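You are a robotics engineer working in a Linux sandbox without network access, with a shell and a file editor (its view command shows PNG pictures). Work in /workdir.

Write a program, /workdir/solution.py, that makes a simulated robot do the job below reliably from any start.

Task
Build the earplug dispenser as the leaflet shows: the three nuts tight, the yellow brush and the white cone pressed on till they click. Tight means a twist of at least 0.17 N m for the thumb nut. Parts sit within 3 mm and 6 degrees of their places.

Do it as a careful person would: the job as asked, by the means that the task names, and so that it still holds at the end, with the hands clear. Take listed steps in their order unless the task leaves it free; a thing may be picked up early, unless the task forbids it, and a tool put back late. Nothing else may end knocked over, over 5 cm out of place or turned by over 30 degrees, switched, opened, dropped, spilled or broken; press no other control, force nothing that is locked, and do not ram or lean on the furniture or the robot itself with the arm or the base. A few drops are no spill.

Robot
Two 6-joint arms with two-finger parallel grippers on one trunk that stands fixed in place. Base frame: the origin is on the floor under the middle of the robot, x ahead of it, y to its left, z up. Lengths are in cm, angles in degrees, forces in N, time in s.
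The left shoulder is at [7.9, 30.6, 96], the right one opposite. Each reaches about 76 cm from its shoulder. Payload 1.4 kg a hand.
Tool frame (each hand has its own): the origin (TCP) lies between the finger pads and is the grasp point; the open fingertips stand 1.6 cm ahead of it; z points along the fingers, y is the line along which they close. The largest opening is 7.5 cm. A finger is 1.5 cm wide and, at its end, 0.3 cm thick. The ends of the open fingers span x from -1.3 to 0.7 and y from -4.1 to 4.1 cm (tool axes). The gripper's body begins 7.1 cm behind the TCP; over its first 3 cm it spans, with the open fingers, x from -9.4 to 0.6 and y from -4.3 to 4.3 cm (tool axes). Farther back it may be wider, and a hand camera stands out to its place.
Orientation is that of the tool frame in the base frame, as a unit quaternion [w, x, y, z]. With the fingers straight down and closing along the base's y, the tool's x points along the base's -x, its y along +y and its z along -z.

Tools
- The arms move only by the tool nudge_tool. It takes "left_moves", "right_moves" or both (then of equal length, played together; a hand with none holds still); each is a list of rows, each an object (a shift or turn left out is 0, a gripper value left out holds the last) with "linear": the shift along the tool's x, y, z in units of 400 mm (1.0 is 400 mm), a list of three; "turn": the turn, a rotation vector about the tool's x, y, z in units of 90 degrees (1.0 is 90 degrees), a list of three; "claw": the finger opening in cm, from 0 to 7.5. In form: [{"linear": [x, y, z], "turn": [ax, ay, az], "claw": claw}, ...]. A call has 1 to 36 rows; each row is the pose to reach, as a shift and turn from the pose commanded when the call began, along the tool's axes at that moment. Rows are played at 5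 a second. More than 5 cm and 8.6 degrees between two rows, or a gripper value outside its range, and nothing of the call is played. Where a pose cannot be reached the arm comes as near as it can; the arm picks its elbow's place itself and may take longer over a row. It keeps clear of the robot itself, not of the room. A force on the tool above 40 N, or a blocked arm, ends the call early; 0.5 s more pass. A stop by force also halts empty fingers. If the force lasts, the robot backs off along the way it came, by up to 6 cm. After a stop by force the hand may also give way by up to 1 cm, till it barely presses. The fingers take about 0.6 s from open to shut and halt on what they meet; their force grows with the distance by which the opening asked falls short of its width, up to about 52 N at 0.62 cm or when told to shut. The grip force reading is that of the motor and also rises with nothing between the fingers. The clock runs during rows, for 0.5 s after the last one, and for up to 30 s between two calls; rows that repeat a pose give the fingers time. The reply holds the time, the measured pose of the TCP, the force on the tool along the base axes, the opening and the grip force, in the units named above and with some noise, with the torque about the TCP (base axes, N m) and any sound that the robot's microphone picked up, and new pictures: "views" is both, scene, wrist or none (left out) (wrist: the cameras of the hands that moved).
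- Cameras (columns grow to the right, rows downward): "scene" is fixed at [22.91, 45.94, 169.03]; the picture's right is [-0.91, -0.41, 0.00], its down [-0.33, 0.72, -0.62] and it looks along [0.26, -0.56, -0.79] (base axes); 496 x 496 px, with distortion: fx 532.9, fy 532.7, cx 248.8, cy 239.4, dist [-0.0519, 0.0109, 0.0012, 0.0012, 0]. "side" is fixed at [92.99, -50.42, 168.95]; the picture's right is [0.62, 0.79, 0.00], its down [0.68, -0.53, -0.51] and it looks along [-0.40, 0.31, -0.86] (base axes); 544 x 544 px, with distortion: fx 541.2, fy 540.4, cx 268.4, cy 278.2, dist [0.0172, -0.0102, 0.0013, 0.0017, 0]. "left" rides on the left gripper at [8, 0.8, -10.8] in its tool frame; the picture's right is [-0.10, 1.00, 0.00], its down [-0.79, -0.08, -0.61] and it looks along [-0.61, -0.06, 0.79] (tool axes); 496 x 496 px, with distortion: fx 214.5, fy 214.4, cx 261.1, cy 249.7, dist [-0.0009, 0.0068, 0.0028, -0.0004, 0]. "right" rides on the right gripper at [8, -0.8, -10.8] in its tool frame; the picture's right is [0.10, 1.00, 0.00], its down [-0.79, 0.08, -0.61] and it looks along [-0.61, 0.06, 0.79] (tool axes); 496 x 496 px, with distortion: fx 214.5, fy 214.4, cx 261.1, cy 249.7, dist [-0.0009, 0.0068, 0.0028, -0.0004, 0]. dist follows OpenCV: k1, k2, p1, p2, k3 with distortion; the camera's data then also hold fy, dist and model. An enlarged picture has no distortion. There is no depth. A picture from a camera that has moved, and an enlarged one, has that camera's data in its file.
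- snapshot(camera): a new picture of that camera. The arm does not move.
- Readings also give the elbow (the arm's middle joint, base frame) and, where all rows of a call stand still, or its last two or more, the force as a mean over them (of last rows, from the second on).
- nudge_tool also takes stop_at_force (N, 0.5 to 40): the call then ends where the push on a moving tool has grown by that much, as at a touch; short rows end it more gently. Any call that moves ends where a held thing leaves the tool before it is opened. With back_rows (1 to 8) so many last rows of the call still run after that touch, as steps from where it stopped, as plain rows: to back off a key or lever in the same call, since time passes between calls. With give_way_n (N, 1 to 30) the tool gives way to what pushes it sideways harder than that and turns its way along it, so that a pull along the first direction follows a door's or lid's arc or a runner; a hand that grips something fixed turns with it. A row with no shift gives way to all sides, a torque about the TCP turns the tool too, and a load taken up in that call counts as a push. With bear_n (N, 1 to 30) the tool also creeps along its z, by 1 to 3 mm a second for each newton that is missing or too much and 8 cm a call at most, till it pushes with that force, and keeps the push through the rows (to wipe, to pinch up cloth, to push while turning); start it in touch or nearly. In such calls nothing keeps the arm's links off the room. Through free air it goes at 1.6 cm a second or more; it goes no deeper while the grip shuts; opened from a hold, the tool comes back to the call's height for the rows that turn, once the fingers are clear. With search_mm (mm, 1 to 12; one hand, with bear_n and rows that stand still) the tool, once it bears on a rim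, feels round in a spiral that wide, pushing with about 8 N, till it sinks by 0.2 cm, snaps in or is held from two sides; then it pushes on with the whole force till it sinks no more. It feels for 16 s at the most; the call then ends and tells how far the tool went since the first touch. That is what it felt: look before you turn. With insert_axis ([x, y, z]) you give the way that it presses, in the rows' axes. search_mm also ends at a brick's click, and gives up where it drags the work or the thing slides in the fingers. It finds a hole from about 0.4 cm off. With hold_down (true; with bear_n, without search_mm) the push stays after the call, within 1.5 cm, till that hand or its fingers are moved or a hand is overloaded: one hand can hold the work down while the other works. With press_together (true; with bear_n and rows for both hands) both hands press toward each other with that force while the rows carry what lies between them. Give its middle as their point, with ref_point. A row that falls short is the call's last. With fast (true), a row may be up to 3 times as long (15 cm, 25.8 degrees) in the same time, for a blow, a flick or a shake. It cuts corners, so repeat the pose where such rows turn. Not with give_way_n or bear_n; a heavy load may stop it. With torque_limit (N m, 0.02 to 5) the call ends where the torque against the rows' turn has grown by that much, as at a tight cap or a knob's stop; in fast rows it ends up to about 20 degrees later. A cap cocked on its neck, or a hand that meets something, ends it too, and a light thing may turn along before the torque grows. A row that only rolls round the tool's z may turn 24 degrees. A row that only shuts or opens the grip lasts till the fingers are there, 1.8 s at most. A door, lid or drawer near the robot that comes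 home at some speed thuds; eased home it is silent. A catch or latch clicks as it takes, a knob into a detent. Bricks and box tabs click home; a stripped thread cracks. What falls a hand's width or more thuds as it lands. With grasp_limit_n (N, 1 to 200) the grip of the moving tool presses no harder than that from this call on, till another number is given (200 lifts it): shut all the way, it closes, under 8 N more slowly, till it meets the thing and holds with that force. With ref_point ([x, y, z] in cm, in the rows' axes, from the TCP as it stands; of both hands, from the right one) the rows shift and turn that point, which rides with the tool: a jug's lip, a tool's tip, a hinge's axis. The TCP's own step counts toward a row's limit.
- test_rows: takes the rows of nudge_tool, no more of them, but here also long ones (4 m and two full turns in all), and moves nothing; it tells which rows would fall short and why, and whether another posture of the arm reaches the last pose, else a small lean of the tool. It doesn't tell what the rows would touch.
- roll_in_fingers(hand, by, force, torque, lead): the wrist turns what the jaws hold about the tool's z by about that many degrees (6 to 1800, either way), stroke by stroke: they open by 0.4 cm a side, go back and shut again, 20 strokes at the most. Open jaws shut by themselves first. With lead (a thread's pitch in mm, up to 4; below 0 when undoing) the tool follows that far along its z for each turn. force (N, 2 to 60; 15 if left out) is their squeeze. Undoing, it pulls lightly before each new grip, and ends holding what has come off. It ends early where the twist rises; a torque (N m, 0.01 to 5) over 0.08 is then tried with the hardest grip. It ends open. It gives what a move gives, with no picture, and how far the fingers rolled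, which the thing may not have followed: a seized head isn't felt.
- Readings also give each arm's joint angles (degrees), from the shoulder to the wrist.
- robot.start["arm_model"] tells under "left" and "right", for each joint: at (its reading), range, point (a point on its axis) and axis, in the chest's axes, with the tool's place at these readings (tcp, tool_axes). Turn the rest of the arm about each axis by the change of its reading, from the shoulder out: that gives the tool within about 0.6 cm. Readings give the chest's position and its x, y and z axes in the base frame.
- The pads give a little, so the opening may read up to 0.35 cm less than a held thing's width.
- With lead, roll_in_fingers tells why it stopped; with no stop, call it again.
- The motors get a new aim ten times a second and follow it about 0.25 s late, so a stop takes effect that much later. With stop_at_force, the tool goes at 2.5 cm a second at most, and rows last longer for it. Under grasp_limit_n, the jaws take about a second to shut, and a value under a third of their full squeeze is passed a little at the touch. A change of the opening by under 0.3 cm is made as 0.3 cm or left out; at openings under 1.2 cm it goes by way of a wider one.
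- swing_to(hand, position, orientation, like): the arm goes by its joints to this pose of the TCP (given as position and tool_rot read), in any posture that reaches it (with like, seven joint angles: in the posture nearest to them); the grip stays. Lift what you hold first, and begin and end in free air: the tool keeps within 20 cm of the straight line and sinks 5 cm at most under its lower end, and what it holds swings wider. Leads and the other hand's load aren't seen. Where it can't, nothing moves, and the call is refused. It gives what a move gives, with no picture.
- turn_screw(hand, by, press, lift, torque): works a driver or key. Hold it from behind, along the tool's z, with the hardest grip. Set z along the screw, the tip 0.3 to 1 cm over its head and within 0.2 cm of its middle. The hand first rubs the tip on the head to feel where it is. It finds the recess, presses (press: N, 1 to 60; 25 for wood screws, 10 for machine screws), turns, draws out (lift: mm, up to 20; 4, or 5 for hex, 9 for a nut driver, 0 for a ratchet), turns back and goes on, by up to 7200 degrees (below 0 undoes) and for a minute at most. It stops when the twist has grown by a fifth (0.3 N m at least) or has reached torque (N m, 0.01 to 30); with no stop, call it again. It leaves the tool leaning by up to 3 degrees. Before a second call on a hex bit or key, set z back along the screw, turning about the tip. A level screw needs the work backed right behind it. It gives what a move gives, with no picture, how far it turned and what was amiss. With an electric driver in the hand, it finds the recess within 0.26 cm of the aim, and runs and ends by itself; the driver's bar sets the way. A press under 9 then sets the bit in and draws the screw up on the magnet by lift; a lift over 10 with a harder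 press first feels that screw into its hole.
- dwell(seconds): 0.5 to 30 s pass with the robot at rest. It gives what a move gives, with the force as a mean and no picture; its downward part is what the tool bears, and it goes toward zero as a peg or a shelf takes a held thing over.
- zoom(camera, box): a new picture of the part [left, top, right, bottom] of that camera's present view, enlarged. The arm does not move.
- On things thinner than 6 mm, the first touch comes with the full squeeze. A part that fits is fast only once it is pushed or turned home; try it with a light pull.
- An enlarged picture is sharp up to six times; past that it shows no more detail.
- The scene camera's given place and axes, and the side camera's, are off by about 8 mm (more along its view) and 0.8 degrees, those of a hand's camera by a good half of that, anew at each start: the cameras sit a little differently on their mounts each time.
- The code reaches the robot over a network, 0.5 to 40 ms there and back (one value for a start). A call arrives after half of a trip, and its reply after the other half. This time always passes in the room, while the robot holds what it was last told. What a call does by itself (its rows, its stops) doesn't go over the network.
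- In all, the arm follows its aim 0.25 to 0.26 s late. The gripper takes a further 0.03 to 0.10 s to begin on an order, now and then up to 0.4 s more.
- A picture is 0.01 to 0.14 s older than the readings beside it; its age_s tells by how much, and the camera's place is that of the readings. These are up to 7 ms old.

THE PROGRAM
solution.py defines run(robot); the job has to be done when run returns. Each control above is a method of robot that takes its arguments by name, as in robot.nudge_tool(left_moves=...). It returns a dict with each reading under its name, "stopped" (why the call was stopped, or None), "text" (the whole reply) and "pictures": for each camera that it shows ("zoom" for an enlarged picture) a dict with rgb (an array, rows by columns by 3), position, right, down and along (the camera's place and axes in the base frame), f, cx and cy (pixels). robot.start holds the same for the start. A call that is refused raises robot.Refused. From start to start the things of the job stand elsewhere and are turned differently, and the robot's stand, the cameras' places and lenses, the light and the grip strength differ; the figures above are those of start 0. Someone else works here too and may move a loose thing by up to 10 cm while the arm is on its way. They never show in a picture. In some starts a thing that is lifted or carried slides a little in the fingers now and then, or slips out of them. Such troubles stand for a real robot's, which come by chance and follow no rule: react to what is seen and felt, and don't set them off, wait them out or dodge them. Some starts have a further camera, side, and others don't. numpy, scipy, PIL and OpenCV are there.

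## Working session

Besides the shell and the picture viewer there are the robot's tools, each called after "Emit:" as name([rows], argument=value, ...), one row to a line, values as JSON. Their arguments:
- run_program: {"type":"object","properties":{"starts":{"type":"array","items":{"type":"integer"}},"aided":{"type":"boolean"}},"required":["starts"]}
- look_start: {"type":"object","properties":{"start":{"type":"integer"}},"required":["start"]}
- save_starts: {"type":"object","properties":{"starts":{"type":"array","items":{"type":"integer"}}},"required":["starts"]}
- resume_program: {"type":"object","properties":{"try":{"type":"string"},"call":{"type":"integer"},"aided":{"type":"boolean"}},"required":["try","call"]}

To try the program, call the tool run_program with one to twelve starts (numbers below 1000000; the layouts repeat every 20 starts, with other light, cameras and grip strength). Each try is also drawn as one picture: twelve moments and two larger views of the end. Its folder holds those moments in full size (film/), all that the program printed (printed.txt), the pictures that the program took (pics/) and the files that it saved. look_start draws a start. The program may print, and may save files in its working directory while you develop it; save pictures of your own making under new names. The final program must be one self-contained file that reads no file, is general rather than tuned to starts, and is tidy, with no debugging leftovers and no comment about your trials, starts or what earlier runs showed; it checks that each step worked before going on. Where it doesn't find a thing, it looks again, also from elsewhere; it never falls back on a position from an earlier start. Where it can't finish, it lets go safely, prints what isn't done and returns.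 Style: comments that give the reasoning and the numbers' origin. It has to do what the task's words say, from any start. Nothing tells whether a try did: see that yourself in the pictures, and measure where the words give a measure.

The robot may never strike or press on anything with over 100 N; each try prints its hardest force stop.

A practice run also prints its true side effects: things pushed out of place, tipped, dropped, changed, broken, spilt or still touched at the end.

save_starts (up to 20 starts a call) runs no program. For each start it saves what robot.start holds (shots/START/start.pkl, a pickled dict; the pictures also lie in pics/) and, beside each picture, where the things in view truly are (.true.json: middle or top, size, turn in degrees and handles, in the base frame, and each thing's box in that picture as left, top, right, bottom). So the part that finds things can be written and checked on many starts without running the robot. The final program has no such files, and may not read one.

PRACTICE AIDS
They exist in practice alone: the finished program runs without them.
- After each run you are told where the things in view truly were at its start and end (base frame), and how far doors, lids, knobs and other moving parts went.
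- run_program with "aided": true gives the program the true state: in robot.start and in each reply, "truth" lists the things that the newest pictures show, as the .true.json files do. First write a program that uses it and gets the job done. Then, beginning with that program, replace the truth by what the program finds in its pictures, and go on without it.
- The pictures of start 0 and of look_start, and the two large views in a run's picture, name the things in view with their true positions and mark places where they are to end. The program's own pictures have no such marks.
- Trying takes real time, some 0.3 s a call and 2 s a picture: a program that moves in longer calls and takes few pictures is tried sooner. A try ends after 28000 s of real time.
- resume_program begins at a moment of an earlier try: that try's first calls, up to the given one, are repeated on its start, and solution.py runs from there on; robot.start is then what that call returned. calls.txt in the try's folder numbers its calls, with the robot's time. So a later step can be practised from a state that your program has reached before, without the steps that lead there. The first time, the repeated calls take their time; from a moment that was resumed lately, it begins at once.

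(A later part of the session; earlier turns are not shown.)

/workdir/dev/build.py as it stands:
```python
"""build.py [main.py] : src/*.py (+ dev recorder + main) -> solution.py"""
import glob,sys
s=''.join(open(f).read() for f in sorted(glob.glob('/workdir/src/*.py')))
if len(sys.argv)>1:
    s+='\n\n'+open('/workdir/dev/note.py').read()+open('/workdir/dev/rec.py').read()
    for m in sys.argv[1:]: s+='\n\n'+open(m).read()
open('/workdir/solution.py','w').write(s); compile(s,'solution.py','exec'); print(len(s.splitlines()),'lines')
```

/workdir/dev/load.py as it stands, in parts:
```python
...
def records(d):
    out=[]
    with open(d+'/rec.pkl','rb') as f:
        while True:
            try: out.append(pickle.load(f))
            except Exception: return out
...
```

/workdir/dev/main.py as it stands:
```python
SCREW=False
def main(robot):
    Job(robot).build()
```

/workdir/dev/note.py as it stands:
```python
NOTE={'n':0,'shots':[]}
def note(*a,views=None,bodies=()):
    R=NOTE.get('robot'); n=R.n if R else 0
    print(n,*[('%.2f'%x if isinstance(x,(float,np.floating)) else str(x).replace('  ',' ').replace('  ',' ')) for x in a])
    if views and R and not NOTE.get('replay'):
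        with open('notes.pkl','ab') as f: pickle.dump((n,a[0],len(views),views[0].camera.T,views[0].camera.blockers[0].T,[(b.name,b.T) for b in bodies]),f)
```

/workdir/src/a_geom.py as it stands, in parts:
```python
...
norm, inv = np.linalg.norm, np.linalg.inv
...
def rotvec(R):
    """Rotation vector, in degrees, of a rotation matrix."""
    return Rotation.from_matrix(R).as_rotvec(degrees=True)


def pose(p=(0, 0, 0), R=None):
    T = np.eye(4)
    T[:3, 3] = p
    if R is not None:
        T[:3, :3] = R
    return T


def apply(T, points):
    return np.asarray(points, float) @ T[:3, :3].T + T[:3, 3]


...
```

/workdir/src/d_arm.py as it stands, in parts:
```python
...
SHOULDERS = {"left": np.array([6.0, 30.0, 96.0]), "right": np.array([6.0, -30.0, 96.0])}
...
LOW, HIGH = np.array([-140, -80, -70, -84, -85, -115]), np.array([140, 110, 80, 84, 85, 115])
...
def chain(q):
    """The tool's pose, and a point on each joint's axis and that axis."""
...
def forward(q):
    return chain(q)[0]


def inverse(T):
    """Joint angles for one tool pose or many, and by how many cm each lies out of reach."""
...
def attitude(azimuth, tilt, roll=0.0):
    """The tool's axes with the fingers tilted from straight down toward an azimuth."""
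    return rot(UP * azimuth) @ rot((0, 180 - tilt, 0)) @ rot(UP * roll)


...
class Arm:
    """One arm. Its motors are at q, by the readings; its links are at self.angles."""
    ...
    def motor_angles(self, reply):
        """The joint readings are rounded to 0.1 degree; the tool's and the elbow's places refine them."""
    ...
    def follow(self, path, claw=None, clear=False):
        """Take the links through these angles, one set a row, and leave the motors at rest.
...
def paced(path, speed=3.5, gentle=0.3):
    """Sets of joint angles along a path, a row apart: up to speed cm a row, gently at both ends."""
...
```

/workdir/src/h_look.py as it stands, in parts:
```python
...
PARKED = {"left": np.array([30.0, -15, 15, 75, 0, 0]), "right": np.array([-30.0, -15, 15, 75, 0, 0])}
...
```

```bash
cd /workdir; rm -rf runs/*/pics; for d in runs/026*; do echo == $d; grep -E "found|closer|LEG|TROUBLE|STOP|Error|confirm" $d/log.txt | cut -c1-170; tail -3 $d/log.txt | cut -c1-200; done
```

```text
== runs/026_start120
69 found short sleeve 0.61 [-16.9 -15.01 1.54] 0.11
69 found thumb nut 0.60 [-13.01 -6.2 0.81] 2.73
69 found thumb nut 0.59 [-16.21 -23.51 0.79] 2.54
69 found long sleeve 0.56 [-19.4 27.29 2.24] 0.25
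69 found thumb nut 0.56 [-20.48 -3.05 -0.1 ] 22.42
69 found brush 0.55 [-12.49 -13.71 1.22] 0.30
69 found short sleeve 0.52 [-10.45 -23.51 1.47] 0.16
69 found short sleeve 0.52 [-20.27 -22.51 0.39] 0.08
69 found cone 0.49 [-13.94 -42.77 0.27] 124.04
69 found lid 0.47 [ -5.96 -32.54 1.49] 0.86
69 found long sleeve 0.43 [-21.9 24.08 -0.32] 90.30
76 closer tube 0.36 [ 5.02 -40.22 3.65] 0.47 [ 5.01 -40.24 3.63] 11.70
76 found tube 0.47 [ 5.01 -40.24 3.63] 11.70
83 closer long sleeve 0.36 [14.06 29.41 1.16] 0.60 [14.2 29.38 1.08] 0.14
83 found long sleeve 0.60 [14.2 29.38 1.08] 0.14
83 LEG cup right 0.00 True 107.70
116 confirm cup 0.59 [0.12 0.07 0.12 0.01 0.07 0. ]
116 LEG long sleeve right 0.12 True 169.20
148 confirm long sleeve 0.66 [-0.01 -0.03 0.04 0.1 0.07 -0. ]
148 LEG long sleeve left 4.97 False 122.30
168 LEG long sleeve right 0.01 True 232.90
208 confirm long sleeve 0.63 [ 0.12 0.12 -0.01 0.93 -0.98 -0. ]
208 LEG long sleeve left 9.47 False 279.60
232 LEG long sleeve right 0.00 True 347.50
260 confirm long sleeve 0.71 [ 0.02 -0.01 -0. 0.24 0.04 -0. ]
260 LEG axle plate right 0.29 True 445.80
292 confirm axle plate 0.78 [-0.03 0.06 0.04 0.03 -0.11 -0.23]
292 LEG short sleeve right 0.03 True 482.70
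327 confirm short sleeve 0.63 [ 0.12 0.09 -0.05 -0.26 0.62 0. ]
327 LEG short sleeve right 0.00 True 535.50
369 confirm short sleeve 0.71 [ 0.08 0.1 -0.06 -0.48 0.95 -0. ]
369 LEG short sleeve right 0.00 True 598.30
404 confirm short sleeve 0.64 [ 0.13 0.05 -0.09 0.22 -0.21 -0. ]
404 LEG glide ring right 2.67 True 650.70
468 confirm glide ring 0.65 [ 0.11 0.03 -0.02 -0.34 0.75 -0. ]
468 LEG wheel left 1.59 True 403.70
501 confirm wheel 0.63 [ 0.07 -0.06 0.07 -0.04 -0.06 -0.6 ]
501 LEG collar plate right 0.04 True 755.00
541 confirm collar plate 0.69 [-0.01 0.05 -0.01 -0.07 0.07 0.2 ]
541 LEG thumb nut right 0.00 True 860.40
628 TROUBLE the thumb nut would not go in
637 LEG thumb nut right 1.00 True 1025.30
725 confirm thumb nut 0.70 [-0.13 0.09 -0.05 0.24 -0.51 0. ]
725 LEG thumb nut right 0.45 True 1175.50
782 confirm thumb nut 0.67 [-0.07 0.05 -0. 1.18 -0.59 0. ]
782 LEG thumb nut right 0.13 True 1269.40
819 confirm thumb nut 0.76 [-0.03 0.05 0. 0.49 -0.76 0. ]
819 LEG brush right 6.97 True 1329.70
845 confirm brush 0.66 [-0.08 0.01 -0.01 -0.53 -1.11 0. ]
845 LEG cone right 7.75 False 1370.30
863 LEG cone right 3.00 True 1427.30
894 confirm cone 0.60 [-0.06 -0.09 0.02 -0.26 -0.34 0.27]
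894 LEG card left 2.56 True 812.70
923 confirm card 0.61 [-0.22 0.03 0. -0.51 -0.11 0.23]
923 LEG tube right 0.07 True 1491.00
936 STOP ['heard: thud', 'stopped in row 9 (right hand): the held thing left the tool; the commanded pose is now the measured one']
937 TROUBLE the tube slipped out of the fingers
951 closer tube 0.40 [ 4.39 -35.48 4.02] 0.48 [ 4.44 -35.49 3.97] 0.14
951 found tube 0.48 [ 4.44 -35.49 3.97] 0.14
951 LEG tube right 0.77 True 1590.50
985 confirm tube 0.46 [ 0.02 0.1 0.02 0.09 -0.05 -0. ]
985 LEG lid right 0.00 True 1640.40
1011 confirm lid 0.71 [0.03 0.07 0.01 0.01 0.1 0. ]
1007 down 0.09 [ 0.01 0. 0.09 0.2 1.45 -0.82] [-2.3, -0.7, -0.4]
1011 look right 0.48 0.50 1.25 [ 0.03 -0.05 0.03 -0.04 0.03 0.1 ]
1011 confirm lid 0.71 [0.03 0.07 0.01 0.01 0.1 0. ]
== runs/026_start121
69 found thumb nut 0.59 [-13.22 -9.3 0.82] 2.50
69 found thumb nut 0.58 [-16.22 -23.51 0.8 ] 2.28
69 found long sleeve 0.55 [-19.2 24.6 2.24] 0.10
69 found short sleeve 0.51 [-10.5 -23.51 1.58] 0.55
69 found short sleeve 0.51 [-10.5 -13.5 1.58] 0.49
69 found long sleeve 0.51 [-14.19 37.  2.23] 0.50
69 found short sleeve 0.50 [ -7.5 -23.21 1.58] 0.84
69 found lid 0.46 [ -6.58 -36.04 1.51] 0.64
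69 found cone 0.45 [-17.21 -29.1 1.74] 0.17
69 found thumb nut 0.42 [ 13.71 -14.28 -0.28] 0.79
75 closer long sleeve 0.41 [-21.76 35.7 -0.33] 0.58 [-21.78 35.69 -0.27] 91.02
75 found long sleeve 0.58 [-21.78 35.69 -0.27] 91.02
82 closer brush 0.37 [-21.3 -7.27 -0.48] 0.47 [-21.29 -7.23 -0.41] 90.37
82 found brush 0.47 [-21.29 -7.23 -0.41] 90.37
88 closer tube 0.33 [ 9.41 -34.01 4.08] 0.45 [ 9.47 -34.04 3.97] 0.05
88 found tube 0.45 [ 9.47 -34.04 3.97] 0.05
88 LEG cup right 0.00 True 119.90
117 confirm cup 0.60 [-0.01 0.01 0.09 -0.09 -0.08 -0. ]
117 LEG long sleeve right 0.04 True 161.70
156 confirm long sleeve 0.62 [ 0.02 0.04 0.04 -0.1 0.37 -0. ]
156 LEG long sleeve left 0.13 True 102.50
191 confirm long sleeve 0.71 [ 0.2 -0.09 -0.03 -0.09 0.02 0. ]
191 LEG long sleeve left 4.75 False 287.00
210 LEG long sleeve right 0.00 True 234.70
239 confirm long sleeve 0.69 [ 0.05 0.05 0.05 0.44 -0.7 0. ]
239 LEG axle plate right 0.19 True 383.60
274 confirm axle plate 0.77 [ 0. -0. 0.03 0. -0.26 -0.14]
274 LEG short sleeve right 0.01 True 424.70
314 confirm short sleeve 0.59 [ 0.15 0.02 -0.07 -0.35 0.89 0. ]
314 LEG short sleeve right 0.00 True 485.00
367 confirm short sleeve 0.60 [ 0.14 0.07 -0.08 -0.72 0.99 -0. ]
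367 LEG short sleeve right 0.00 True 568.30
400 confirm short sleeve 0.57 [ 0.17 -0.01 -0.14 -0.26 1.45 0. ]
400 LEG glide ring right 2.43 True 620.20
421 TROUBLE the fingers missed the glide ring
428 found glide ring 0.44 [-6.8 32.69 0.84] 1.29
428 LEG glide ring right 6.06 True 664.00
469 confirm glide ring 0.55 [ 0.2 0.09 -0.01 -0.16 0.9 -0. ]
469 LEG wheel left 1.96 True 340.00
499 confirm wheel 0.69 [ 0.05 -0.06 0.04 -0.03 0.01 -0.33]
499 LEG collar plate right 0.04 True 729.80
536 confirm collar plate 0.65 [-0.04 0.13 -0.03 0.2 -0.01 0.24]
536 LEG thumb nut right 0.00 True 824.90
598 confirm thumb nut 0.51 [-0.01 -0. -0.02 0.35 -0.98 -0. ]
598 LEG thumb nut right 0.41 True 926.80
636 confirm thumb nut 0.66 [-0.08 0.14 -0. 1.08 -0.46 0. ]
636 LEG thumb nut right 2.07 True 982.00
692 confirm thumb nut 0.68 [-0.02 0.03 -0.01 1.02 -0.69 0. ]
692 LEG brush right 12.61 False 1080.70
695 TROUBLE the brush can't be reached
696 LEG brush left 13.56 False 781.10
701 STOP ["left hand out of reach, approached as far as the arm can: row 22 (row 22: the arm would meet the robot's body; short by 1.5 cm and 0.0 degrees)"]
706 STOP ["left hand out of reach, approached as far as the arm can: row 5 (row 5: the arm would meet the robot's body; short by 0.5 cm and 0.0 degrees)"]
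718 LEG brush right 7.49 True 1097.50
722 TROUBLE the brush is not where it was seen
729 found brush 0.49 [-11.88 24.02 1.19] 2.63
729 LEG brush right 8.64 True 1165.90
732 TROUBLE the brush is not where it was seen
739 found brush 0.47 [-11.88 24.03 1.18] 2.56
739 LEG brush right 9.90 True 1183.20
742 TROUBLE the brush is not where it was seen
749 found brush 0.47 [-11.87 24.02 1.18] 2.73
749 LEG brush right 10.47 True 1200.30
780 confirm brush 0.65 [-0.03 0.04 -0.02 0.94 -1.89 0. ]
780 LEG cone right 2.18 True 1248.90
810 confirm cone 0.55 [-0.08 -0.07 0.03 0.06 -0.42 -0.04]
810 LEG card left 2.84 True 1147.90
846 confirm card 0.64 [-0.25 0.02 0.02 -0.23 0.01 -0.18]
846 LEG tube right 0.08 True 1307.20
884 confirm tube 0.48 [ 0.08 0.02 0.02 0.27 -0.01 -0. ]
884 LEG lid right 0.00 True 1426.40
919 confirm lid 0.65 [-0.01 -0.11 0.06 -0.11 0.15 0. ]
915 down 0.09 [-0.02 -0. 0.09 0.12 1.33 0.34] [-0.2, -0.8, 1.3]
919 look right 0.48 0.46 1.54 [ 0.06 0.03 -0.02 -0.02 0.13 0.11]
919 confirm lid 0.65 [-0.01 -0.11 0.06 -0.11 0.15 0. ]
== runs/026_start123
69 found short sleeve 0.63 [-17.9 -8.01 1.54] 0.32
69 found thumb nut 0.60 [-14. -12.31 0.79] 1.19
69 found thumb nut 0.59 [-16.21 -23.51 0.78] 2.81
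69 found brush 0.55 [-13.49 -17.41 1.22] 0.63
69 found short sleeve 0.54 [-10.5 -23.52 1.55] 0.58
69 found thumb nut 0.54 [-21.87 -2.48 0.08] 89.21
69 found long sleeve 0.53 [-14.79 41.91 1.12] 0.06
69 found long sleeve 0.52 [-13.  1.69 2.26] 0.36
69 found short sleeve 0.51 [ 13.46 -18.33 0.42] 1.51
69 found lid 0.49 [-17.41 -40.06 1.09] 12.61
69 found long sleeve 0.46 [ 2.89 39.71 1.15] 0.60
76 closer cone 0.40 [ 13. -25.85 0.61] 0.42 [ 12.9 -25.83 0.62] 0.79
82 closer tube 0.35 [ 9.84 -38.84 3.55] 0.47 [ 9.89 -38.87 3.51] 9.83
82 found tube 0.47 [ 9.89 -38.87 3.51] 9.83
82 found cone 0.42 [ 12.9 -25.83 0.62] 0.79
82 LEG cup right 0.00 True 110.00
109 confirm cup 0.58 [ 0.04 0.04 0.06 -0.23 0.03 -0. ]
109 LEG long sleeve right 0.21 True 149.20
142 confirm long sleeve 0.68 [ 0.08 0.11 0.01 0.02 0.26 -0. ]
142 LEG long sleeve left 0.73 True 94.60
176 confirm long sleeve 0.66 [ 0.06 -0.04 -0.01 -1.21 -0.98 0. ]
176 LEG long sleeve left 4.00 False 261.50
194 LEG long sleeve right 0.00 True 206.20
231 confirm long sleeve 0.73 [ 0.02 0.11 -0.04 0.18 -0.31 -0. ]
231 LEG axle plate right 0.10 True 360.00
274 confirm axle plate 0.80 [ 0.09 0. -0.06 -0.06 -0.27 -0.02]
274 LEG short sleeve right 0.01 True 413.40
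304 confirm short sleeve 0.65 [ 0.06 -0. -0.05 -0.46 0.8 -0. ]
304 LEG short sleeve right 0.00 True 459.00
334 confirm short sleeve 0.69 [ 0.19 -0.01 -0.1 -0.51 1.24 -0. ]
334 LEG short sleeve right 5.77 True 505.30
364 confirm short sleeve 0.71 [ 0.12 0.12 -0.04 -0.21 0.42 -0. ]
364 LEG glide ring right 1.67 True 550.60
400 confirm glide ring 0.65 [ 0.11 0.07 -0.05 -0.1 0.98 -0. ]
400 LEG wheel left 3.65 True 305.90
438 confirm wheel 0.69 [ 0.07 -0. 0.06 0.03 0.03 0.38]
438 LEG collar plate right 0.03 True 615.70
481 confirm collar plate 0.71 [-0. 0.07 -0.04 -0.08 0.05 0.43]
481 LEG thumb nut right 0.00 True 730.00
538 confirm thumb nut 0.66 [-0.05 -0.03 -0.01 0.31 -1.08 0. ]
538 LEG thumb nut right 0.60 True 825.40
573 confirm thumb nut 0.78 [-0.06 0.04 -0.06 0.13 -0.56 0. ]
573 LEG thumb nut right 2.71 True 883.30
633 confirm thumb nut 0.72 [ 0.01 0.25 -0.58 2.74 -2.24 -0. ]
633 LEG brush right 6.26 True 982.60
664 confirm brush 0.59 [ 0.04 0.04 -0.03 -0.16 -0.69 0. ]
664 LEG cone right inf True 1031.40
664 TROUBLE the cone can't be reached
671 found cone 0.43 [ 12.97 -25.79 0.61] 1.81
671 LEG cone right inf True 1042.50
671 TROUBLE the cone can't be reached
678 found cone 0.43 [ 12.87 -25.77 0.7 ] 3.03
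678 LEG cone right inf True 1056.60
678 TROUBLE the cone can't be reached
685 found cone 0.42 [ 13.03 -25.8 0.56] 1.59
685 LEG cone right inf True 1070.10
685 TROUBLE the cone can't be reached
692 found cone 0.45 [ 13.03 -25.79 0.59] 1.18
692 LEG cone right inf True 1083.60
692 TROUBLE the cone can't be reached
699 found cone 0.44 [ 13.04 -25.8 0.56] 0.51
699 LEG cone right inf True 1097.00
699 TROUBLE the cone can't be reached
706 found cone 0.44 [ 13.11 -25.8 0.51] 0.16
706 LEG cone right inf True 1110.40
706 TROUBLE the cone can't be reached
713 found cone 0.44 [ 12.96 -25.78 0.65] 1.24
713 LEG cone right inf True 1123.90
713 TROUBLE the cone can't be reached
720 found cone 0.42 [ 12.93 -25.77 0.65] 2.42
    raise Trouble(f"the {kind.name} could not be found or put in")
<run_path>.Trouble: the cone could not be found or put in
  File "solution.py", line 2069, in bring
    raise Trouble(f"the {kind.name} could not be found or put in")
<run_path>.Trouble: the cone could not be found or put in
== runs/026_start126
69 found thumb nut 0.57 [-14.51 -16.  0.8 ] 2.57
69 found short sleeve 0.56 [-10.52 -23.48 1.6 ] 0.94
69 found thumb nut 0.54 [-16.21 -23.5 0.81] 2.24
69 found brush 0.53 [-14.29 -2.8 1.2 ] 1.28
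69 found cone 0.50 [-22.35 -40.42 0.32] 124.19
69 found long sleeve 0.49 [-13.89 43.6 1.13] 0.15
69 found long sleeve 0.48 [-17.49 42.  1.13] 0.08
69 found thumb nut 0.47 [-20.46 -13.79 0.09] 56.35
69 found lid 0.43 [ -5.97 -32.54 1.49] 0.63
69 found long sleeve 0.43 [-5.19 38.99 1.13] 0.59
76 closer short sleeve 0.42 [13.28 -7.62 0.45] 0.66 [13.18 -7.61 0.42] 0.51
76 found short sleeve 0.66 [13.18 -7.61 0.42] 0.51
82 closer short sleeve 0.40 [-21.35 -18.38 -0.29] 0.49 [-21.32 -18.41 -0.37] 89.13
82 found short sleeve 0.49 [-21.32 -18.41 -0.37] 89.13
88 closer tube 0.34 [ 5.89 -37.1 4.08] 0.44 [ 5.89 -37.13 4.02] 0.12
88 found tube 0.44 [ 5.89 -37.13 4.02] 0.12
88 LEG cup right 0.00 True 122.00
122 confirm cup 0.57 [ 0.16 -0.07 0.06 -0.43 0.66 -0. ]
122 LEG long sleeve right 0.00 True 168.60
151 confirm long sleeve 0.70 [ 0.05 0.05 -0.03 -0.12 1.04 -0. ]
151 LEG long sleeve right 0.00 True 215.90
200 confirm long sleeve 0.69 [ 0.08 0.12 -0.04 0.14 -0.52 0. ]
200 LEG long sleeve right 0.00 True 292.80
231 confirm long sleeve 0.73 [-0.07 -0.03 -0.05 0.01 1.14 0. ]
231 LEG axle plate right 0.02 True 341.50
265 confirm axle plate 0.76 [ 0.05 -0.1 0.05 0.02 -0.1 0.02]
265 LEG short sleeve right 0.00 True 384.40
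294 confirm short sleeve 0.65 [ 0.09 0.07 -0.11 -0.08 0.11 0. ]
294 LEG short sleeve right 0.03 True 429.00
328 confirm short sleeve 0.68 [ 0.12 0.07 -0.1 -0.02 -0.08 0. ]
328 LEG short sleeve right 1.33 True 479.30
332 STOP ["right hand out of reach, approached as far as the arm can: row 23 (row 23: the arm would meet the robot's body; short by 0.6 cm and 9.0 degrees)"]
336 STOP ["right hand out of reach, approached as far as the arm can: row 1 (row 1: the arm would meet the robot's body; short by 0.4 cm and 2.0 degrees)"]
338 STOP ["right hand out of reach, approached as far as the arm can: row 1 (row 1: the arm would meet the robot's body; short by 3.3 cm and 6.0 degrees)"]
340 STOP ["right hand out of reach, approached as far as the arm can: row 1 (row 1: the arm would meet the robot's body; short by 3.5 cm and 7.0 degrees)"]
342 STOP ["right hand out of reach, approached as far as the arm can: row 1 (row 1: the arm would meet the robot's body; short by 3.8 cm and 7.0 degrees)"]
344 STOP ["right hand out of reach, approached as far as the arm can: row 1 (row 1: the arm would meet the robot's body; short by 2.1 cm and 4.0 degrees)"]
346 STOP ["right hand out of reach, approached as far as the arm can: row 1 (row 1: the arm would meet the robot's body; short by 2.3 cm and 5.0 degrees)"]
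348 STOP ["right hand out of reach, approached as far as the arm can: row 1 (row 1: the arm would meet the robot's body; short by 2.6 cm and 5.0 degrees)"]
350 STOP ["right hand out of reach, approached as far as the arm can: row 1 (row 1: the arm would meet the robot's body; short by 2.7 cm and 5.0 degrees)"]
352 STOP ["right hand out of reach, approached as far as the arm can: row 1 (row 1: the arm would meet the robot's body; short by 2.6 cm and 6.0 degrees)"]
354 STOP ["right hand out of reach, approached as far as the arm can: row 1 (row 1: the arm would meet the robot's body; short by 2.7 cm and 6.0 degrees)"]
356 STOP ["right hand out of reach, approached as far as the arm can: row 1 (row 1: the arm would meet the robot's body; short by 2.6 cm and 6.0 degrees)"]
358 STOP ["right hand out of reach, approached as far as the arm can: row 1 (row 1: the arm would meet the robot's body; short by 1.1 cm and 4.0 degrees)"]
360 STOP ["right hand out of reach, approached as far as the arm can: row 1 (row 1: the arm would meet the robot's body; short by 3.3 cm and 7.0 degrees)"]
362 STOP ["right hand out of reach, approached as far as the arm can: row 1 (row 1: the arm would meet the robot's body; short by 3.3 cm and 7.0 degrees)"]
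364 STOP ["right hand out of reach, approached as far as the arm can: row 1 (row 1: the arm would meet the robot's body; short by 3.4 cm and 7.0 degrees)"]
366 STOP ["right hand out of reach, approached as far as the arm can: row 1 (row 1: the arm would meet the robot's body; short by 3.2 cm and 8.0 degrees)"]
368 STOP ["right hand out of reach, approached as far as the arm can: row 1 (row 1: the arm would meet the robot's body; short by 3.3 cm and 8.0 degrees)"]
370 STOP ["right hand out of reach, approached as far as the arm can: row 1 (row 1: the arm would meet the robot's body; short by 2.6 cm and 6.0 degrees)"]
373 TROUBLE the fingers missed the short sleeve
374 STOP ["right hand out of reach, approached as far as the arm can: row 1 (row 1: the arm would meet the robot's body; short by 0.7 cm and 6.0 degrees)"]
376 STOP ["right hand out of reach, approached as far as the arm can: row 2 (row 2: the arm would meet the robot's body; short by 0.7 cm and 7.0 degrees)"]
380 STOP ["right hand out of reach, approached as far as the arm can: row 1 (row 1: the arm would meet the robot's body; short by 0.6 cm and 6.0 degrees)"]
383 found short sleeve 0.52 [-21.37 -18.36 -0.31] 90.39
383 LEG short sleeve right 1.60 True 528.00
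384 STOP ["right hand out of reach, approached as far as the arm can: row 1 (row 1: the arm would meet the robot's body; short by 0.5 cm and 4.0 degrees)"]
388 STOP ["right hand out of reach, approached as far as the arm can: row 4 (row 4: the arm would meet the robot's body; short by 0.5 cm and 2.0 degrees)"]
Refused: it found no way there; nothing moved
Refused: it found no way there; nothing moved
```

View /workdir/runs/026_start120/film.png

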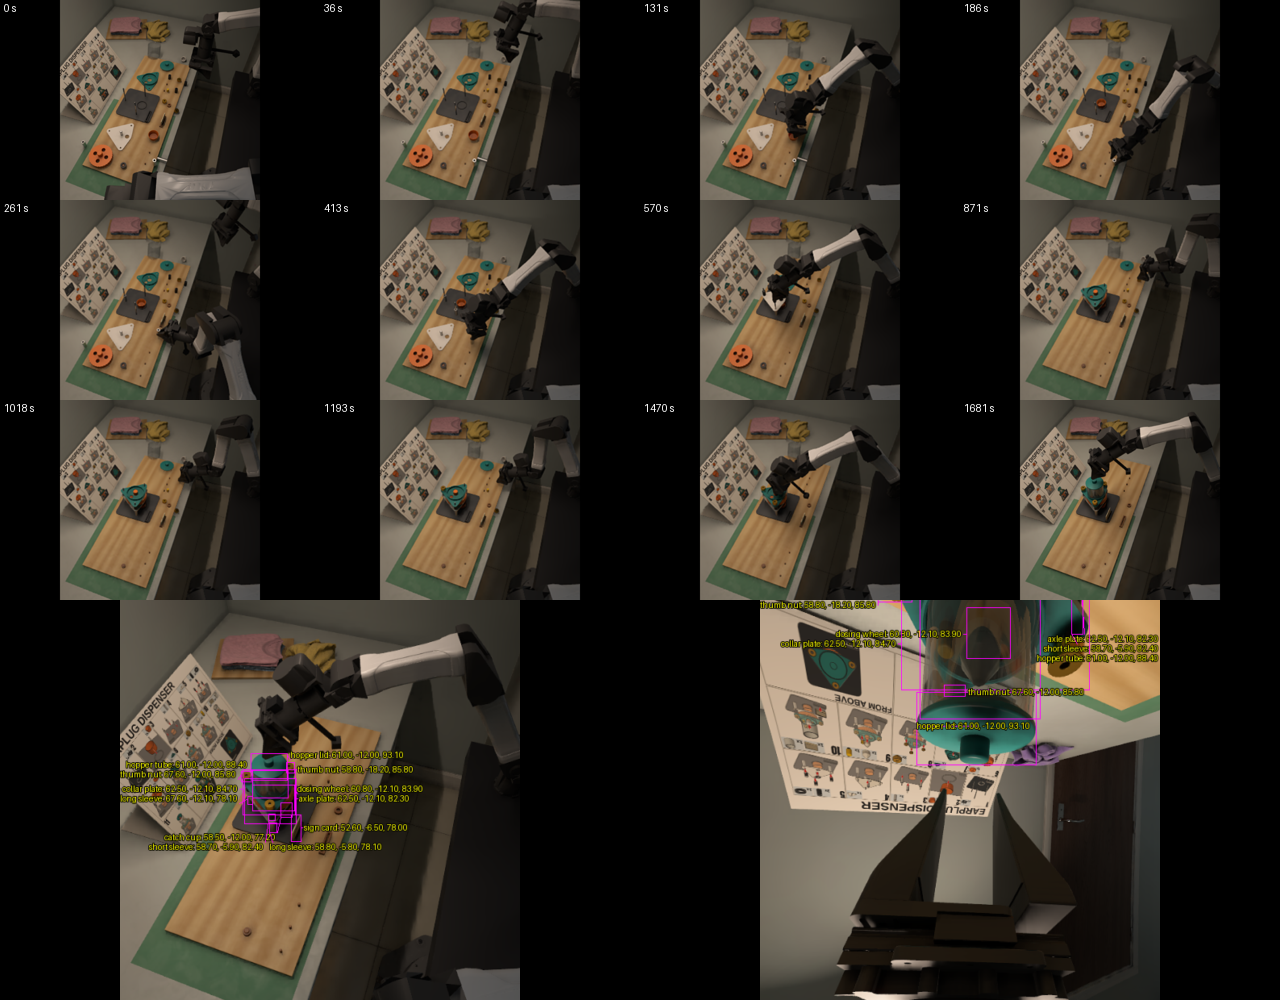

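View /workdir/runs/026_start126/film.png

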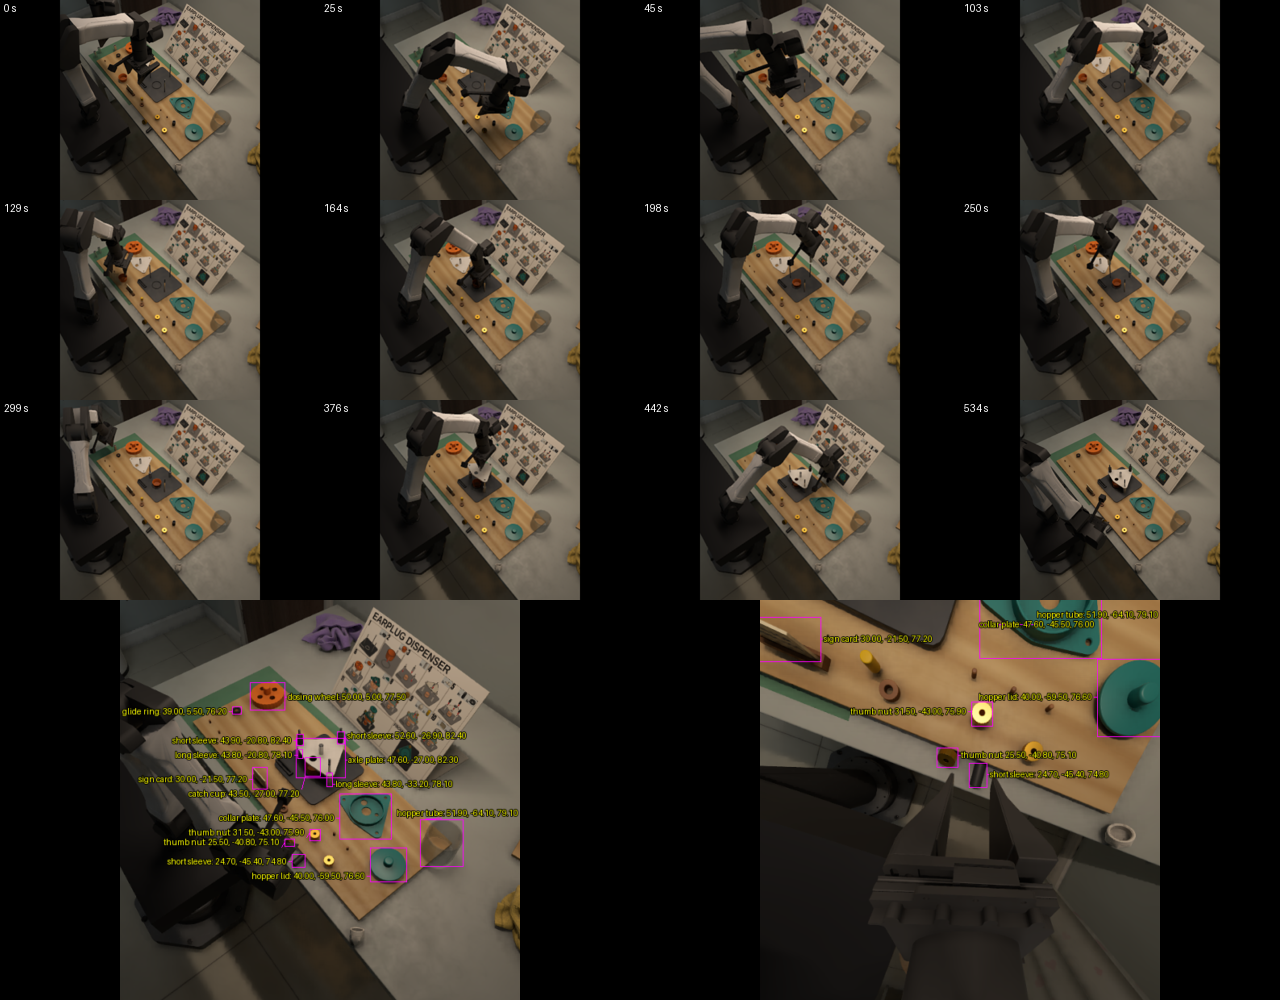

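```bash
cd /workdir/dev; cat load.py | head -40; cat > s_.py <<'E'
from load import *
import glob
for d in sorted(glob.glob('/workdir/runs/026*')):
    R=records(d); c=0
    for i,(n,k,r) in enumerate(R):
        if 'body' in r.get('text',''):
            side='left' if 'left_moves' in k else 'right'
            A=Arm.__new__(Arm); A.side=side; q=A.motor_angles(r); T,P,ax=chain(q); c+=1
            if c%3==1: print(d[-3:],i,side,q,'tcp',T[:3,3]+SHOULDERS[side],'J4',P[3]+SHOULDERS[side],'J5',P[4]+SHOULDERS[side],'cam',apply(T,(8,0,-10.8))+SHOULDERS[side])
E
python s_.py
```

```text
import os; os.environ["OMP_NUM_THREADS"]=os.environ["OPENBLAS_NUM_THREADS"]="1"
import glob,sys,pickle,time
sys.path.insert(0,'/workdir/dev')
from util import *
for _f in sorted(glob.glob('/workdir/src/*.py')):
    exec(compile(open(_f).read(),_f,'exec'))
exec(open('/workdir/dev/note.py').read())
np.set_printoptions(precision=2,suppress=True,linewidth=200)
def bright(a,g=.7): return (255*(a/255.)**g).astype('uint8')
def overlay(view,bodies,others=(),up=1,crop=None):
    im=bright(view.rgb)
    if up!=1: im=cv2.resize(im,None,fx=up,fy=up,interpolation=cv2.INTER_CUBIC)
    for b in bodies:
        P,px,n,d=drawn(view,b.T,seen_edges(view.camera.T[:3,3],b,list(bodies)+list(others)))
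        if not len(P): continue
        o,c=edge_offsets(view,px,n,2)
        for p,g in zip(px,(c>0)&(abs(o)<1.2)):
            u,v=np.round((p+.5)*up-.5).astype(int); im[v,u]=(0,255,0) if g else (255,0,0)
    return im
def records(d):
    out=[]
    with open(d+'/rec.pkl','rb') as f:
        while True:
            try: out.append(pickle.load(f))
            except Exception: return out
def decode(r):
    r=dict(r); r['pictures']={k:{**p,'rgb':cv2.imdecode(p['rgb'],1)} for k,p in r['pictures'].items()}; return r
class EndOfRecord(Exception): pass
class Replay:
    class Refused(Exception): pass
    def __init__(s,d,stop=None): s.R=records(d); s.start=decode(s.R[0][2]); s.n=0; s.stop=stop
    def __getattr__(s,name):
        def call(**kw):
            s.n+=1
            if s.n>=len(s.R) or s.n==s.stop: raise EndOfRecord('end')
            if s.R[s.n][0]!=name: raise EndOfRecord(f'call {s.n}: {name} but recorded {s.R[s.n][0]}')
            return decode(s.R[s.n][2])
        return call
121 701 left [-73.07  67.03 -13.41 -35.4   75.28 -15.8 ] tcp [ 37.55 -19.44  82.11] J4 [ 19.3  -13.69  90.13] J5 [ 21.35 -20.41  87.82] cam [ 26.15 -19.76  75.  ]
126 332 right [-69.92  -7.1   60.8   30.81  28.49  89.5 ] tcp [ 23.93 -44.68  86.17] J4 [ 12.21 -46.98 106.  ] J5 [ 12.45 -47.64  98.64] cam [ 25.23 -42.77  99.42]
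126 340 right [-70.01  -4.18  61.2   28.8   28.5   90.  ] tcp [ 23.89 -44.66  85.18] J4 [ 12.31 -47.33 105.04] J5 [ 12.49 -47.84  97.66] cam [ 25.33 -43.11  98.45]
126 346 right [-70.12  -1.55  61.29  27.2   28.49  90.1 ] tcp [ 23.86 -44.69  84.36] J4 [ 12.4  -47.69 104.25] J5 [ 12.53 -48.07  96.86] cam [ 25.39 -43.4   97.65]
126 352 right [-70.02  -1.5   61.3   27.19  28.48  90.1 ] tcp [ 23.88 -44.65  84.34] J4 [ 12.43 -47.69 104.23] J5 [ 12.56 -48.05  96.84] cam [ 25.41 -43.36  97.63]
126 358 right [-70.07  -1.54  61.31  27.2   28.51  90.1 ] tcp [ 23.87 -44.65  84.36] J4 [ 12.41 -47.68 104.24] J5 [ 12.54 -48.05  96.85] cam [ 25.4  -43.37  97.65]
126 364 right [-69.91  -1.51  61.31  27.2   28.49  90.1 ] tcp [ 23.9  -44.6   84.34] J4 [ 12.46 -47.67 104.23] J5 [ 12.6  -48.03  96.84] cam [ 25.44 -43.31  97.63]
126 370 right [-69.91  -1.53  61.32  27.2   28.48  90.1 ] tcp [ 23.9  -44.6   84.35] J4 [ 12.46 -47.66 104.24] J5 [ 12.6  -48.03  96.85] cam [ 25.44 -43.31  97.64]
126 380 right [-70.49  -1.51  61.35  27.22  28.49  91.  ] tcp [ 23.77 -44.82  84.34] J4 [ 12.28 -47.72 104.22] J5 [ 12.41 -48.08  96.83] cam [ 25.36 -43.68  97.63]
```

```bash
cd /workdir; cat > dev/m_body.py <<'E'
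def main(robot):
    rng=np.random.default_rng(int(abs(robot.start['pictures']['scene']['position'][0])*1000))
    out=[]; t0=time.time()
    arms=[Arm(robot,s,np.eye(4)) for s in('right','left')]
    for A in arms: A.follow(paced(np.linspace(A.angles,PARKED[A.side],10)))
    while time.time()-t0<200:
        A=arms[rng.integers(2)]; sg=1 if A.side=='left' else -1
        while True:
            p=np.array([rng.uniform(18,55),sg*rng.uniform(-40,75),rng.uniform(74,98)])-SHOULDERS[A.side]
            az=np.degrees(np.arctan2(p[1],p[0]))+rng.uniform(-180,180)
            q,b=inverse(pose(p,attitude(az,rng.uniform(0,100),rng.uniform(-180,180))))
            if b<0 and (q>LOW).all() and (q<HIGH).all() and norm(forward(q)[:3,3]-p)<.01: break
        Q=np.linspace(A.aim,q,13)[1:]; back=inv(forward(A.aim))
        rows=[{'linear':(T[:3,3]/40).tolist(),'turn':(rotvec(T[:3,:3])/90).tolist()} for T in [back@forward(x) for x in Q]]
        try: r=robot.robot.test_rows(**{A.side+'_moves':rows}); out.append((A.side,Q,r['text']))
        except robot.Refused as e: out.append((A.side,Q,'REF '+str(e)))
    pickle.dump(out,open('body.pkl','wb')); return str(len(out))
E
python dev/build.py dev/common.py dev/m_body.py
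```

```text
2153 lines
```

Emit:
run_program(starts=[0,1,2,6], aided=true)

```text
start 0: the program ran to its end; ended at 38 s after 909 calls; force stops 0; side effects: none; picture: runs/027_start0/film.png
truly, at the start (base frame, cm): catch cup middle [46.5, 3.0, 76.4], turned -90.0 degrees; long sleeve middle [39.1, 12.1, 74.8], turned 90.0 degrees; long sleeve middle [41.6, 15.3, 77.3], turned -70.0 degrees; long sleeve middle [75.1, 17.4, 76.2], turned 20.0 degrees; axle plate middle [62.6, 7.0, 77.1], turned -90.0 degrees; glide ring middle [54.0, 20.5, 76.2], turned -90.0 degrees; dosing wheel middle [65.0, 20.0, 77.5], turned -90.0 degrees; short sleeve middle [40.7, -34.5, 75.5], turned -83.0 degrees; short sleeve middle [44.1, -27.0, 76.6], turned 16.0 degrees; short sleeve middle [50.5, -35.5, 76.6], turned -90.0 degrees; collar plate middle [62.6, -30.5, 76.0], turned -90.0 degrees; hopper tube middle [66.0, -52.2, 78.7], turned -2.0 degrees; hopper lid middle [55.0, -44.5, 76.6], turned -90.0 degrees; sign card middle [45.0, -6.5, 77.2], turned -90.0 degrees; thumb nut middle [40.5, -15.0, 75.0], turned 94.0 degrees; thumb nut middle [48.0, -18.2, 75.9], turned -78.0 degrees
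truly, at the end (base frame, cm): catch cup middle [46.5, 3.0, 76.4], turned -90.0 degrees; long sleeve middle [39.1, 12.1, 74.8], turned 90.0 degrees; long sleeve middle [41.6, 15.3, 77.3], turned -70.0 degrees; long sleeve middle [75.1, 17.4, 76.2], turned 20.0 degrees; axle plate middle [62.6, 7.0, 77.1], turned -90.0 degrees; glide ring middle [54.0, 20.5, 76.2], turned -90.0 degrees; dosing wheel middle [65.0, 20.0, 77.5], turned -90.0 degrees; short sleeve middle [40.7, -34.5, 75.5], turned -83.0 degrees; short sleeve middle [44.1, -27.0, 76.6], turned 16.0 degrees; short sleeve middle [50.5, -35.5, 76.6], turned -90.0 degrees; collar plate middle [62.6, -30.5, 76.0], turned -90.0 degrees; hopper tube middle [66.0, -52.2, 78.7], turned -2.0 degrees; hopper lid middle [55.0, -44.5, 76.6], turned -90.0 degrees; sign card middle [45.0, -6.5, 77.2], turned -90.0 degrees; thumb nut middle [40.5, -15.0, 75.0], turned 94.0 degrees; thumb nut middle [48.0, -18.2, 75.9], turned -78.0 degrees
905 real 200 {'swing_to': (2, 1), 'nudge_tool': (2, 6)}

start 1: the program ran to its end; ended at 34 s after 916 calls; force stops 0; side effects: none; picture: runs/027_start1/film.png
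truly, at the start (base frame, cm): catch cup middle [46.5, 3.0, 76.4], turned -90.0 degrees; long sleeve middle [39.2, 23.7, 74.8], turned 87.0 degrees; long sleeve middle [41.8, 12.6, 77.3], turned 132.0 degrees; long sleeve middle [46.8, 25.0, 77.3], turned 133.0 degrees; axle plate middle [62.6, 7.0, 77.1], turned -90.0 degrees; glide ring middle [54.0, 20.5, 76.2], turned -90.0 degrees; dosing wheel middle [65.0, 20.0, 77.5], turned -90.0 degrees; short sleeve middle [50.5, -25.5, 76.6], turned -90.0 degrees; short sleeve middle [53.5, -35.2, 76.6], turned -178.0 degrees; short sleeve middle [50.5, -35.5, 76.6], turned -90.0 degrees; collar plate middle [62.6, -30.5, 76.0], turned -90.0 degrees; hopper tube middle [70.4, -46.0, 79.1], turned 105.0 degrees; hopper lid middle [54.4, -48.0, 76.6], turned 28.0 degrees; sign card middle [45.0, -6.5, 77.2], turned -90.0 degrees; thumb nut middle [74.7, -26.3, 74.8], turned 179.0 degrees; thumb nut middle [47.8, -21.3, 75.9], turned 115.0 degrees
truly, at the end (base frame, cm): catch cup middle [46.5, 3.0, 76.4], turned -90.0 degrees; long sleeve middle [39.2, 23.7, 74.8], turned 87.0 degrees; long sleeve middle [41.8, 12.6, 77.3], turned 132.0 degrees; long sleeve middle [46.8, 25.0, 77.3], turned 133.0 degrees; axle plate middle [62.6, 7.0, 77.1], turned -90.0 degrees; glide ring middle [54.0, 20.5, 76.2], turned -90.0 degrees; dosing wheel middle [65.0, 20.0, 77.5], turned -90.0 degrees; short sleeve middle [50.5, -25.5, 76.6], turned -90.0 degrees; short sleeve middle [53.5, -35.2, 76.6], turned -178.0 degrees; short sleeve middle [50.5, -35.5, 76.6], turned -90.0 degrees; collar plate middle [62.6, -30.5, 76.0], turned -90.0 degrees; hopper tube middle [70.4, -46.0, 79.1], turned 105.0 degrees; hopper lid middle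 [54.4, -48.0, 76.6], turned 28.0 degrees; sign card middle [45.0, -6.5, 77.2], turned -90.0 degrees; thumb nut middle [74.7, -26.3, 74.8], turned 179.0 degrees; thumb nut middle [47.8, -21.3, 75.9], turned 115.0 degrees
912 real 200 {'swing_to': (2, 1), 'nudge_tool': (2, 6)}

start 2: the program ran to its end; ended at 28 s after 897 calls; force stops 0; side effects: none; picture: runs/027_start2/film.png
truly, at the start (base frame, cm): catch cup middle [46.5, 3.0, 76.4], turned -90.0 degrees; long sleeve middle [39.6, 15.8, 76.2], turned 37.0 degrees; long sleeve middle [72.6, 25.1, 76.2], turned -119.0 degrees; long sleeve middle [48.1, -12.5, 77.3], turned -51.0 degrees; axle plate middle [62.6, 7.0, 77.1], turned -90.0 degrees; glide ring middle [54.0, 20.5, 76.2], turned -90.0 degrees; dosing wheel middle [65.0, 20.0, 77.5], turned -90.0 degrees; short sleeve middle [39.2, -18.5, 74.8], turned 86.0 degrees; short sleeve middle [48.7, -32.6, 76.6], turned 6.0 degrees; short sleeve middle [50.5, -35.5, 76.6], turned -90.0 degrees; collar plate middle [62.6, -30.5, 76.0], turned -90.0 degrees; hopper tube middle [75.6, -41.4, 78.0], turned -30.0 degrees; hopper lid middle [50.4, -53.3, 76.1], turned -144.0 degrees; sign card middle [45.0, -6.5, 77.2], turned -90.0 degrees; thumb nut middle [47.8, -23.8, 75.9], turned -176.0 degrees; thumb nut middle [74.5, -26.3, 74.8], turned 156.0 degrees
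truly, at the end (base frame, cm): catch cup middle [46.5, 3.0, 76.4], turned -90.0 degrees; long sleeve middle [39.6, 15.8, 76.2], turned 37.0 degrees; long sleeve middle [72.6, 25.1, 76.2], turned -119.0 degrees; long sleeve middle [48.1, -12.5, 77.3], turned -51.0 degrees; axle plate middle [62.6, 7.0, 77.1], turned -90.0 degrees; glide ring middle [54.0, 20.5, 76.2], turned -90.0 degrees; dosing wheel middle [65.0, 20.0, 77.5], turned -90.0 degrees; short sleeve middle [39.2, -18.5, 74.8], turned 86.0 degrees; short sleeve middle [48.7, -32.6, 76.6], turned 6.0 degrees; short sleeve middle [50.5, -35.5, 76.6], turned -90.0 degrees; collar plate middle [62.6, -30.5, 76.0], turned -90.0 degrees; hopper tube middle [75.6, -41.4, 78.0], turned -30.0 degrees; hopper lid middle [50.4, -53.3, 76.1], turned -144.0 degrees; sign card middle [45.0, -6.5, 77.2], turned -90.0 degrees; thumb nut middle [47.8, -23.8, 75.9], turned -176.0 degrees; thumb nut middle [74.5, -26.3, 74.8], turned 156.0 degrees
893 real 200 {'swing_to': (2, 2), 'nudge_tool': (2, 8)}

start 6: the program ran to its end; ended at 36 s after 888 calls; force stops 0; side effects: none; picture: runs/027_start6/film.png
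truly, at the start (base frame, cm): catch cup middle [31.5, -12.0, 76.4], turned -90.0 degrees; long sleeve middle [28.5, 15.0, 76.2], turned -92.0 degrees; long sleeve middle [40.8, 12.0, 76.2], turned -136.0 degrees; long sleeve middle [32.1, 16.6, 76.2], turned -86.0 degrees; axle plate middle [47.6, -8.0, 77.1], turned -90.0 degrees; glide ring middle [39.0, 5.5, 76.2], turned -90.0 degrees; dosing wheel middle [50.0, 5.0, 77.5], turned -90.0 degrees; short sleeve middle [24.7, -45.4, 74.8], turned 97.0 degrees; short sleeve middle [59.2, -34.6, 75.5], turned 23.0 degrees; short sleeve middle [35.5, -50.5, 76.6], turned -90.0 degrees; collar plate middle [47.6, -45.5, 76.0], turned -90.0 degrees; hopper tube middle [51.9, -64.1, 79.1], turned -66.0 degrees; hopper lid middle [40.0, -59.5, 76.6], turned -90.0 degrees; sign card middle [30.0, -21.5, 77.2], turned -90.0 degrees; thumb nut middle [25.5, -40.8, 75.1], turned -155.0 degrees; thumb nut middle [31.5, -43.0, 75.9], turned 135.0 degrees
truly, at the end (base frame, cm): catch cup middle [31.5, -12.0, 76.4], turned -90.0 degrees; long sleeve middle [28.5, 15.0, 76.2], turned -92.0 degrees; long sleeve middle [40.8, 12.0, 76.2], turned -136.0 degrees; long sleeve middle [32.1, 16.6, 76.2], turned -86.0 degrees; axle plate middle [47.6, -8.0, 77.1], turned -90.0 degrees; glide ring middle [39.0, 5.5, 76.2], turned -90.0 degrees; dosing wheel middle [50.0, 5.0, 77.5], turned -90.0 degrees; short sleeve middle [24.7, -45.4, 74.8], turned 97.0 degrees; short sleeve middle [59.2, -34.6, 75.5], turned 23.0 degrees; short sleeve middle [35.5, -50.5, 76.6], turned -90.0 degrees; collar plate middle [47.6, -45.5, 76.0], turned -90.0 degrees; hopper tube middle [51.9, -64.1, 79.1], turned -66.0 degrees; hopper lid middle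 [40.0, -59.5, 76.6], turned -90.0 degrees; sign card middle [30.0, -21.5, 77.2], turned -90.0 degrees; thumb nut middle [25.5, -40.8, 75.1], turned -155.0 degrees; thumb nut middle [31.5, -43.0, 75.9], turned 135.0 degrees
884 real 200 {'swing_to': (2, 1), 'nudge_tool': (2, 6)}
```

```bash
cd /workdir/dev; cat > s_.py <<'E'
from load import *
import glob,re,collections
D=[x for f in glob.glob('/workdir/runs/027*/body.pkl') for x in pickle.load(open(f,'rb'))]
print(len(D))
C=collections.Counter(re.sub(r'[-\d\.]+','#',t)[:260] for s,Q,t in D)
for k,v in C.most_common(12): print(v,k)
print([t for s,Q,t in D if 'body' in t][:3])
E
python s_.py
```

```text
3594
3134 every row is in reach
67 left hand would fall short: row # (row #: the arm would meet the robot's body; short by # cm and # degrees; no clear posture reaches the last pose from here; it does with the tool turned by [#, #, #] degrees about the base axes)
62 right hand would fall short: row # (row #: the arm would meet the robot's body; short by # cm and # degrees; no clear posture reaches the last pose from here; it does with the tool turned by [#, #, #] degrees about the base axes)
30 left hand would fall short: row # (row #: the arm would meet the robot's body; short by # cm and # degrees; no clear posture reaches the last pose from here)
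28 right hand would fall short: row # (row #: the arm would meet the robot's body; short by # cm and # degrees; no clear posture reaches the last pose from here)
25 right hand would fall short: row # (row #: joint # at its end (# is at the shoulder); short by # cm and # degrees; another posture of the arm reaches the last pose)
23 left hand would fall short: row #, # (row #: the arm would meet the robot's body; short by # cm and # degrees; no clear posture reaches the last pose from here)
16 right hand would fall short: row #, # (row #: the arm would meet the robot's body; short by # cm and # degrees; no clear posture reaches the last pose from here)
16 left hand would fall short: row #, # (row #: the arm would meet the robot's body; short by # cm and # degrees; no clear posture reaches the last pose from here; it does with the tool turned by [#, #, #] degrees about the base axes)
16 left hand would fall short: row # (row #: joint # at its end (# is at the shoulder); short by # cm and # degrees; another posture of the arm reaches the last pose)
15 right hand would fall short: row #, # (row #: the arm would meet the robot's body; short by # cm and # degrees; no clear posture reaches the last pose from here; it does with the tool turned by [#, #, #] degrees about the base axes)
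15 left hand would fall short: row #, # (row #: joint # at its end (# is at the shoulder); short by # cm and # degrees; another posture of the arm reaches the last pose)
["right hand would fall short: row 11, 12 (row 11: the arm would meet the robot's body; short by 4.7 cm and 5.0 degrees; no clear posture reaches the last pose from here)", "left hand would fall short: row 12 (row 12: the arm would meet the robot's body; short by 0.5 cm and 1.0 degrees; no clear posture reaches the last pose from here; it does with the tool turned by [-3.0, 13.0, 6.0] degrees about the base axes)", "left hand would fall short: row 12 (row 12: the arm would meet the robot's body; short by 11.2 cm and 8.0 degrees; no clear posture reaches the last pose from here)"]
```

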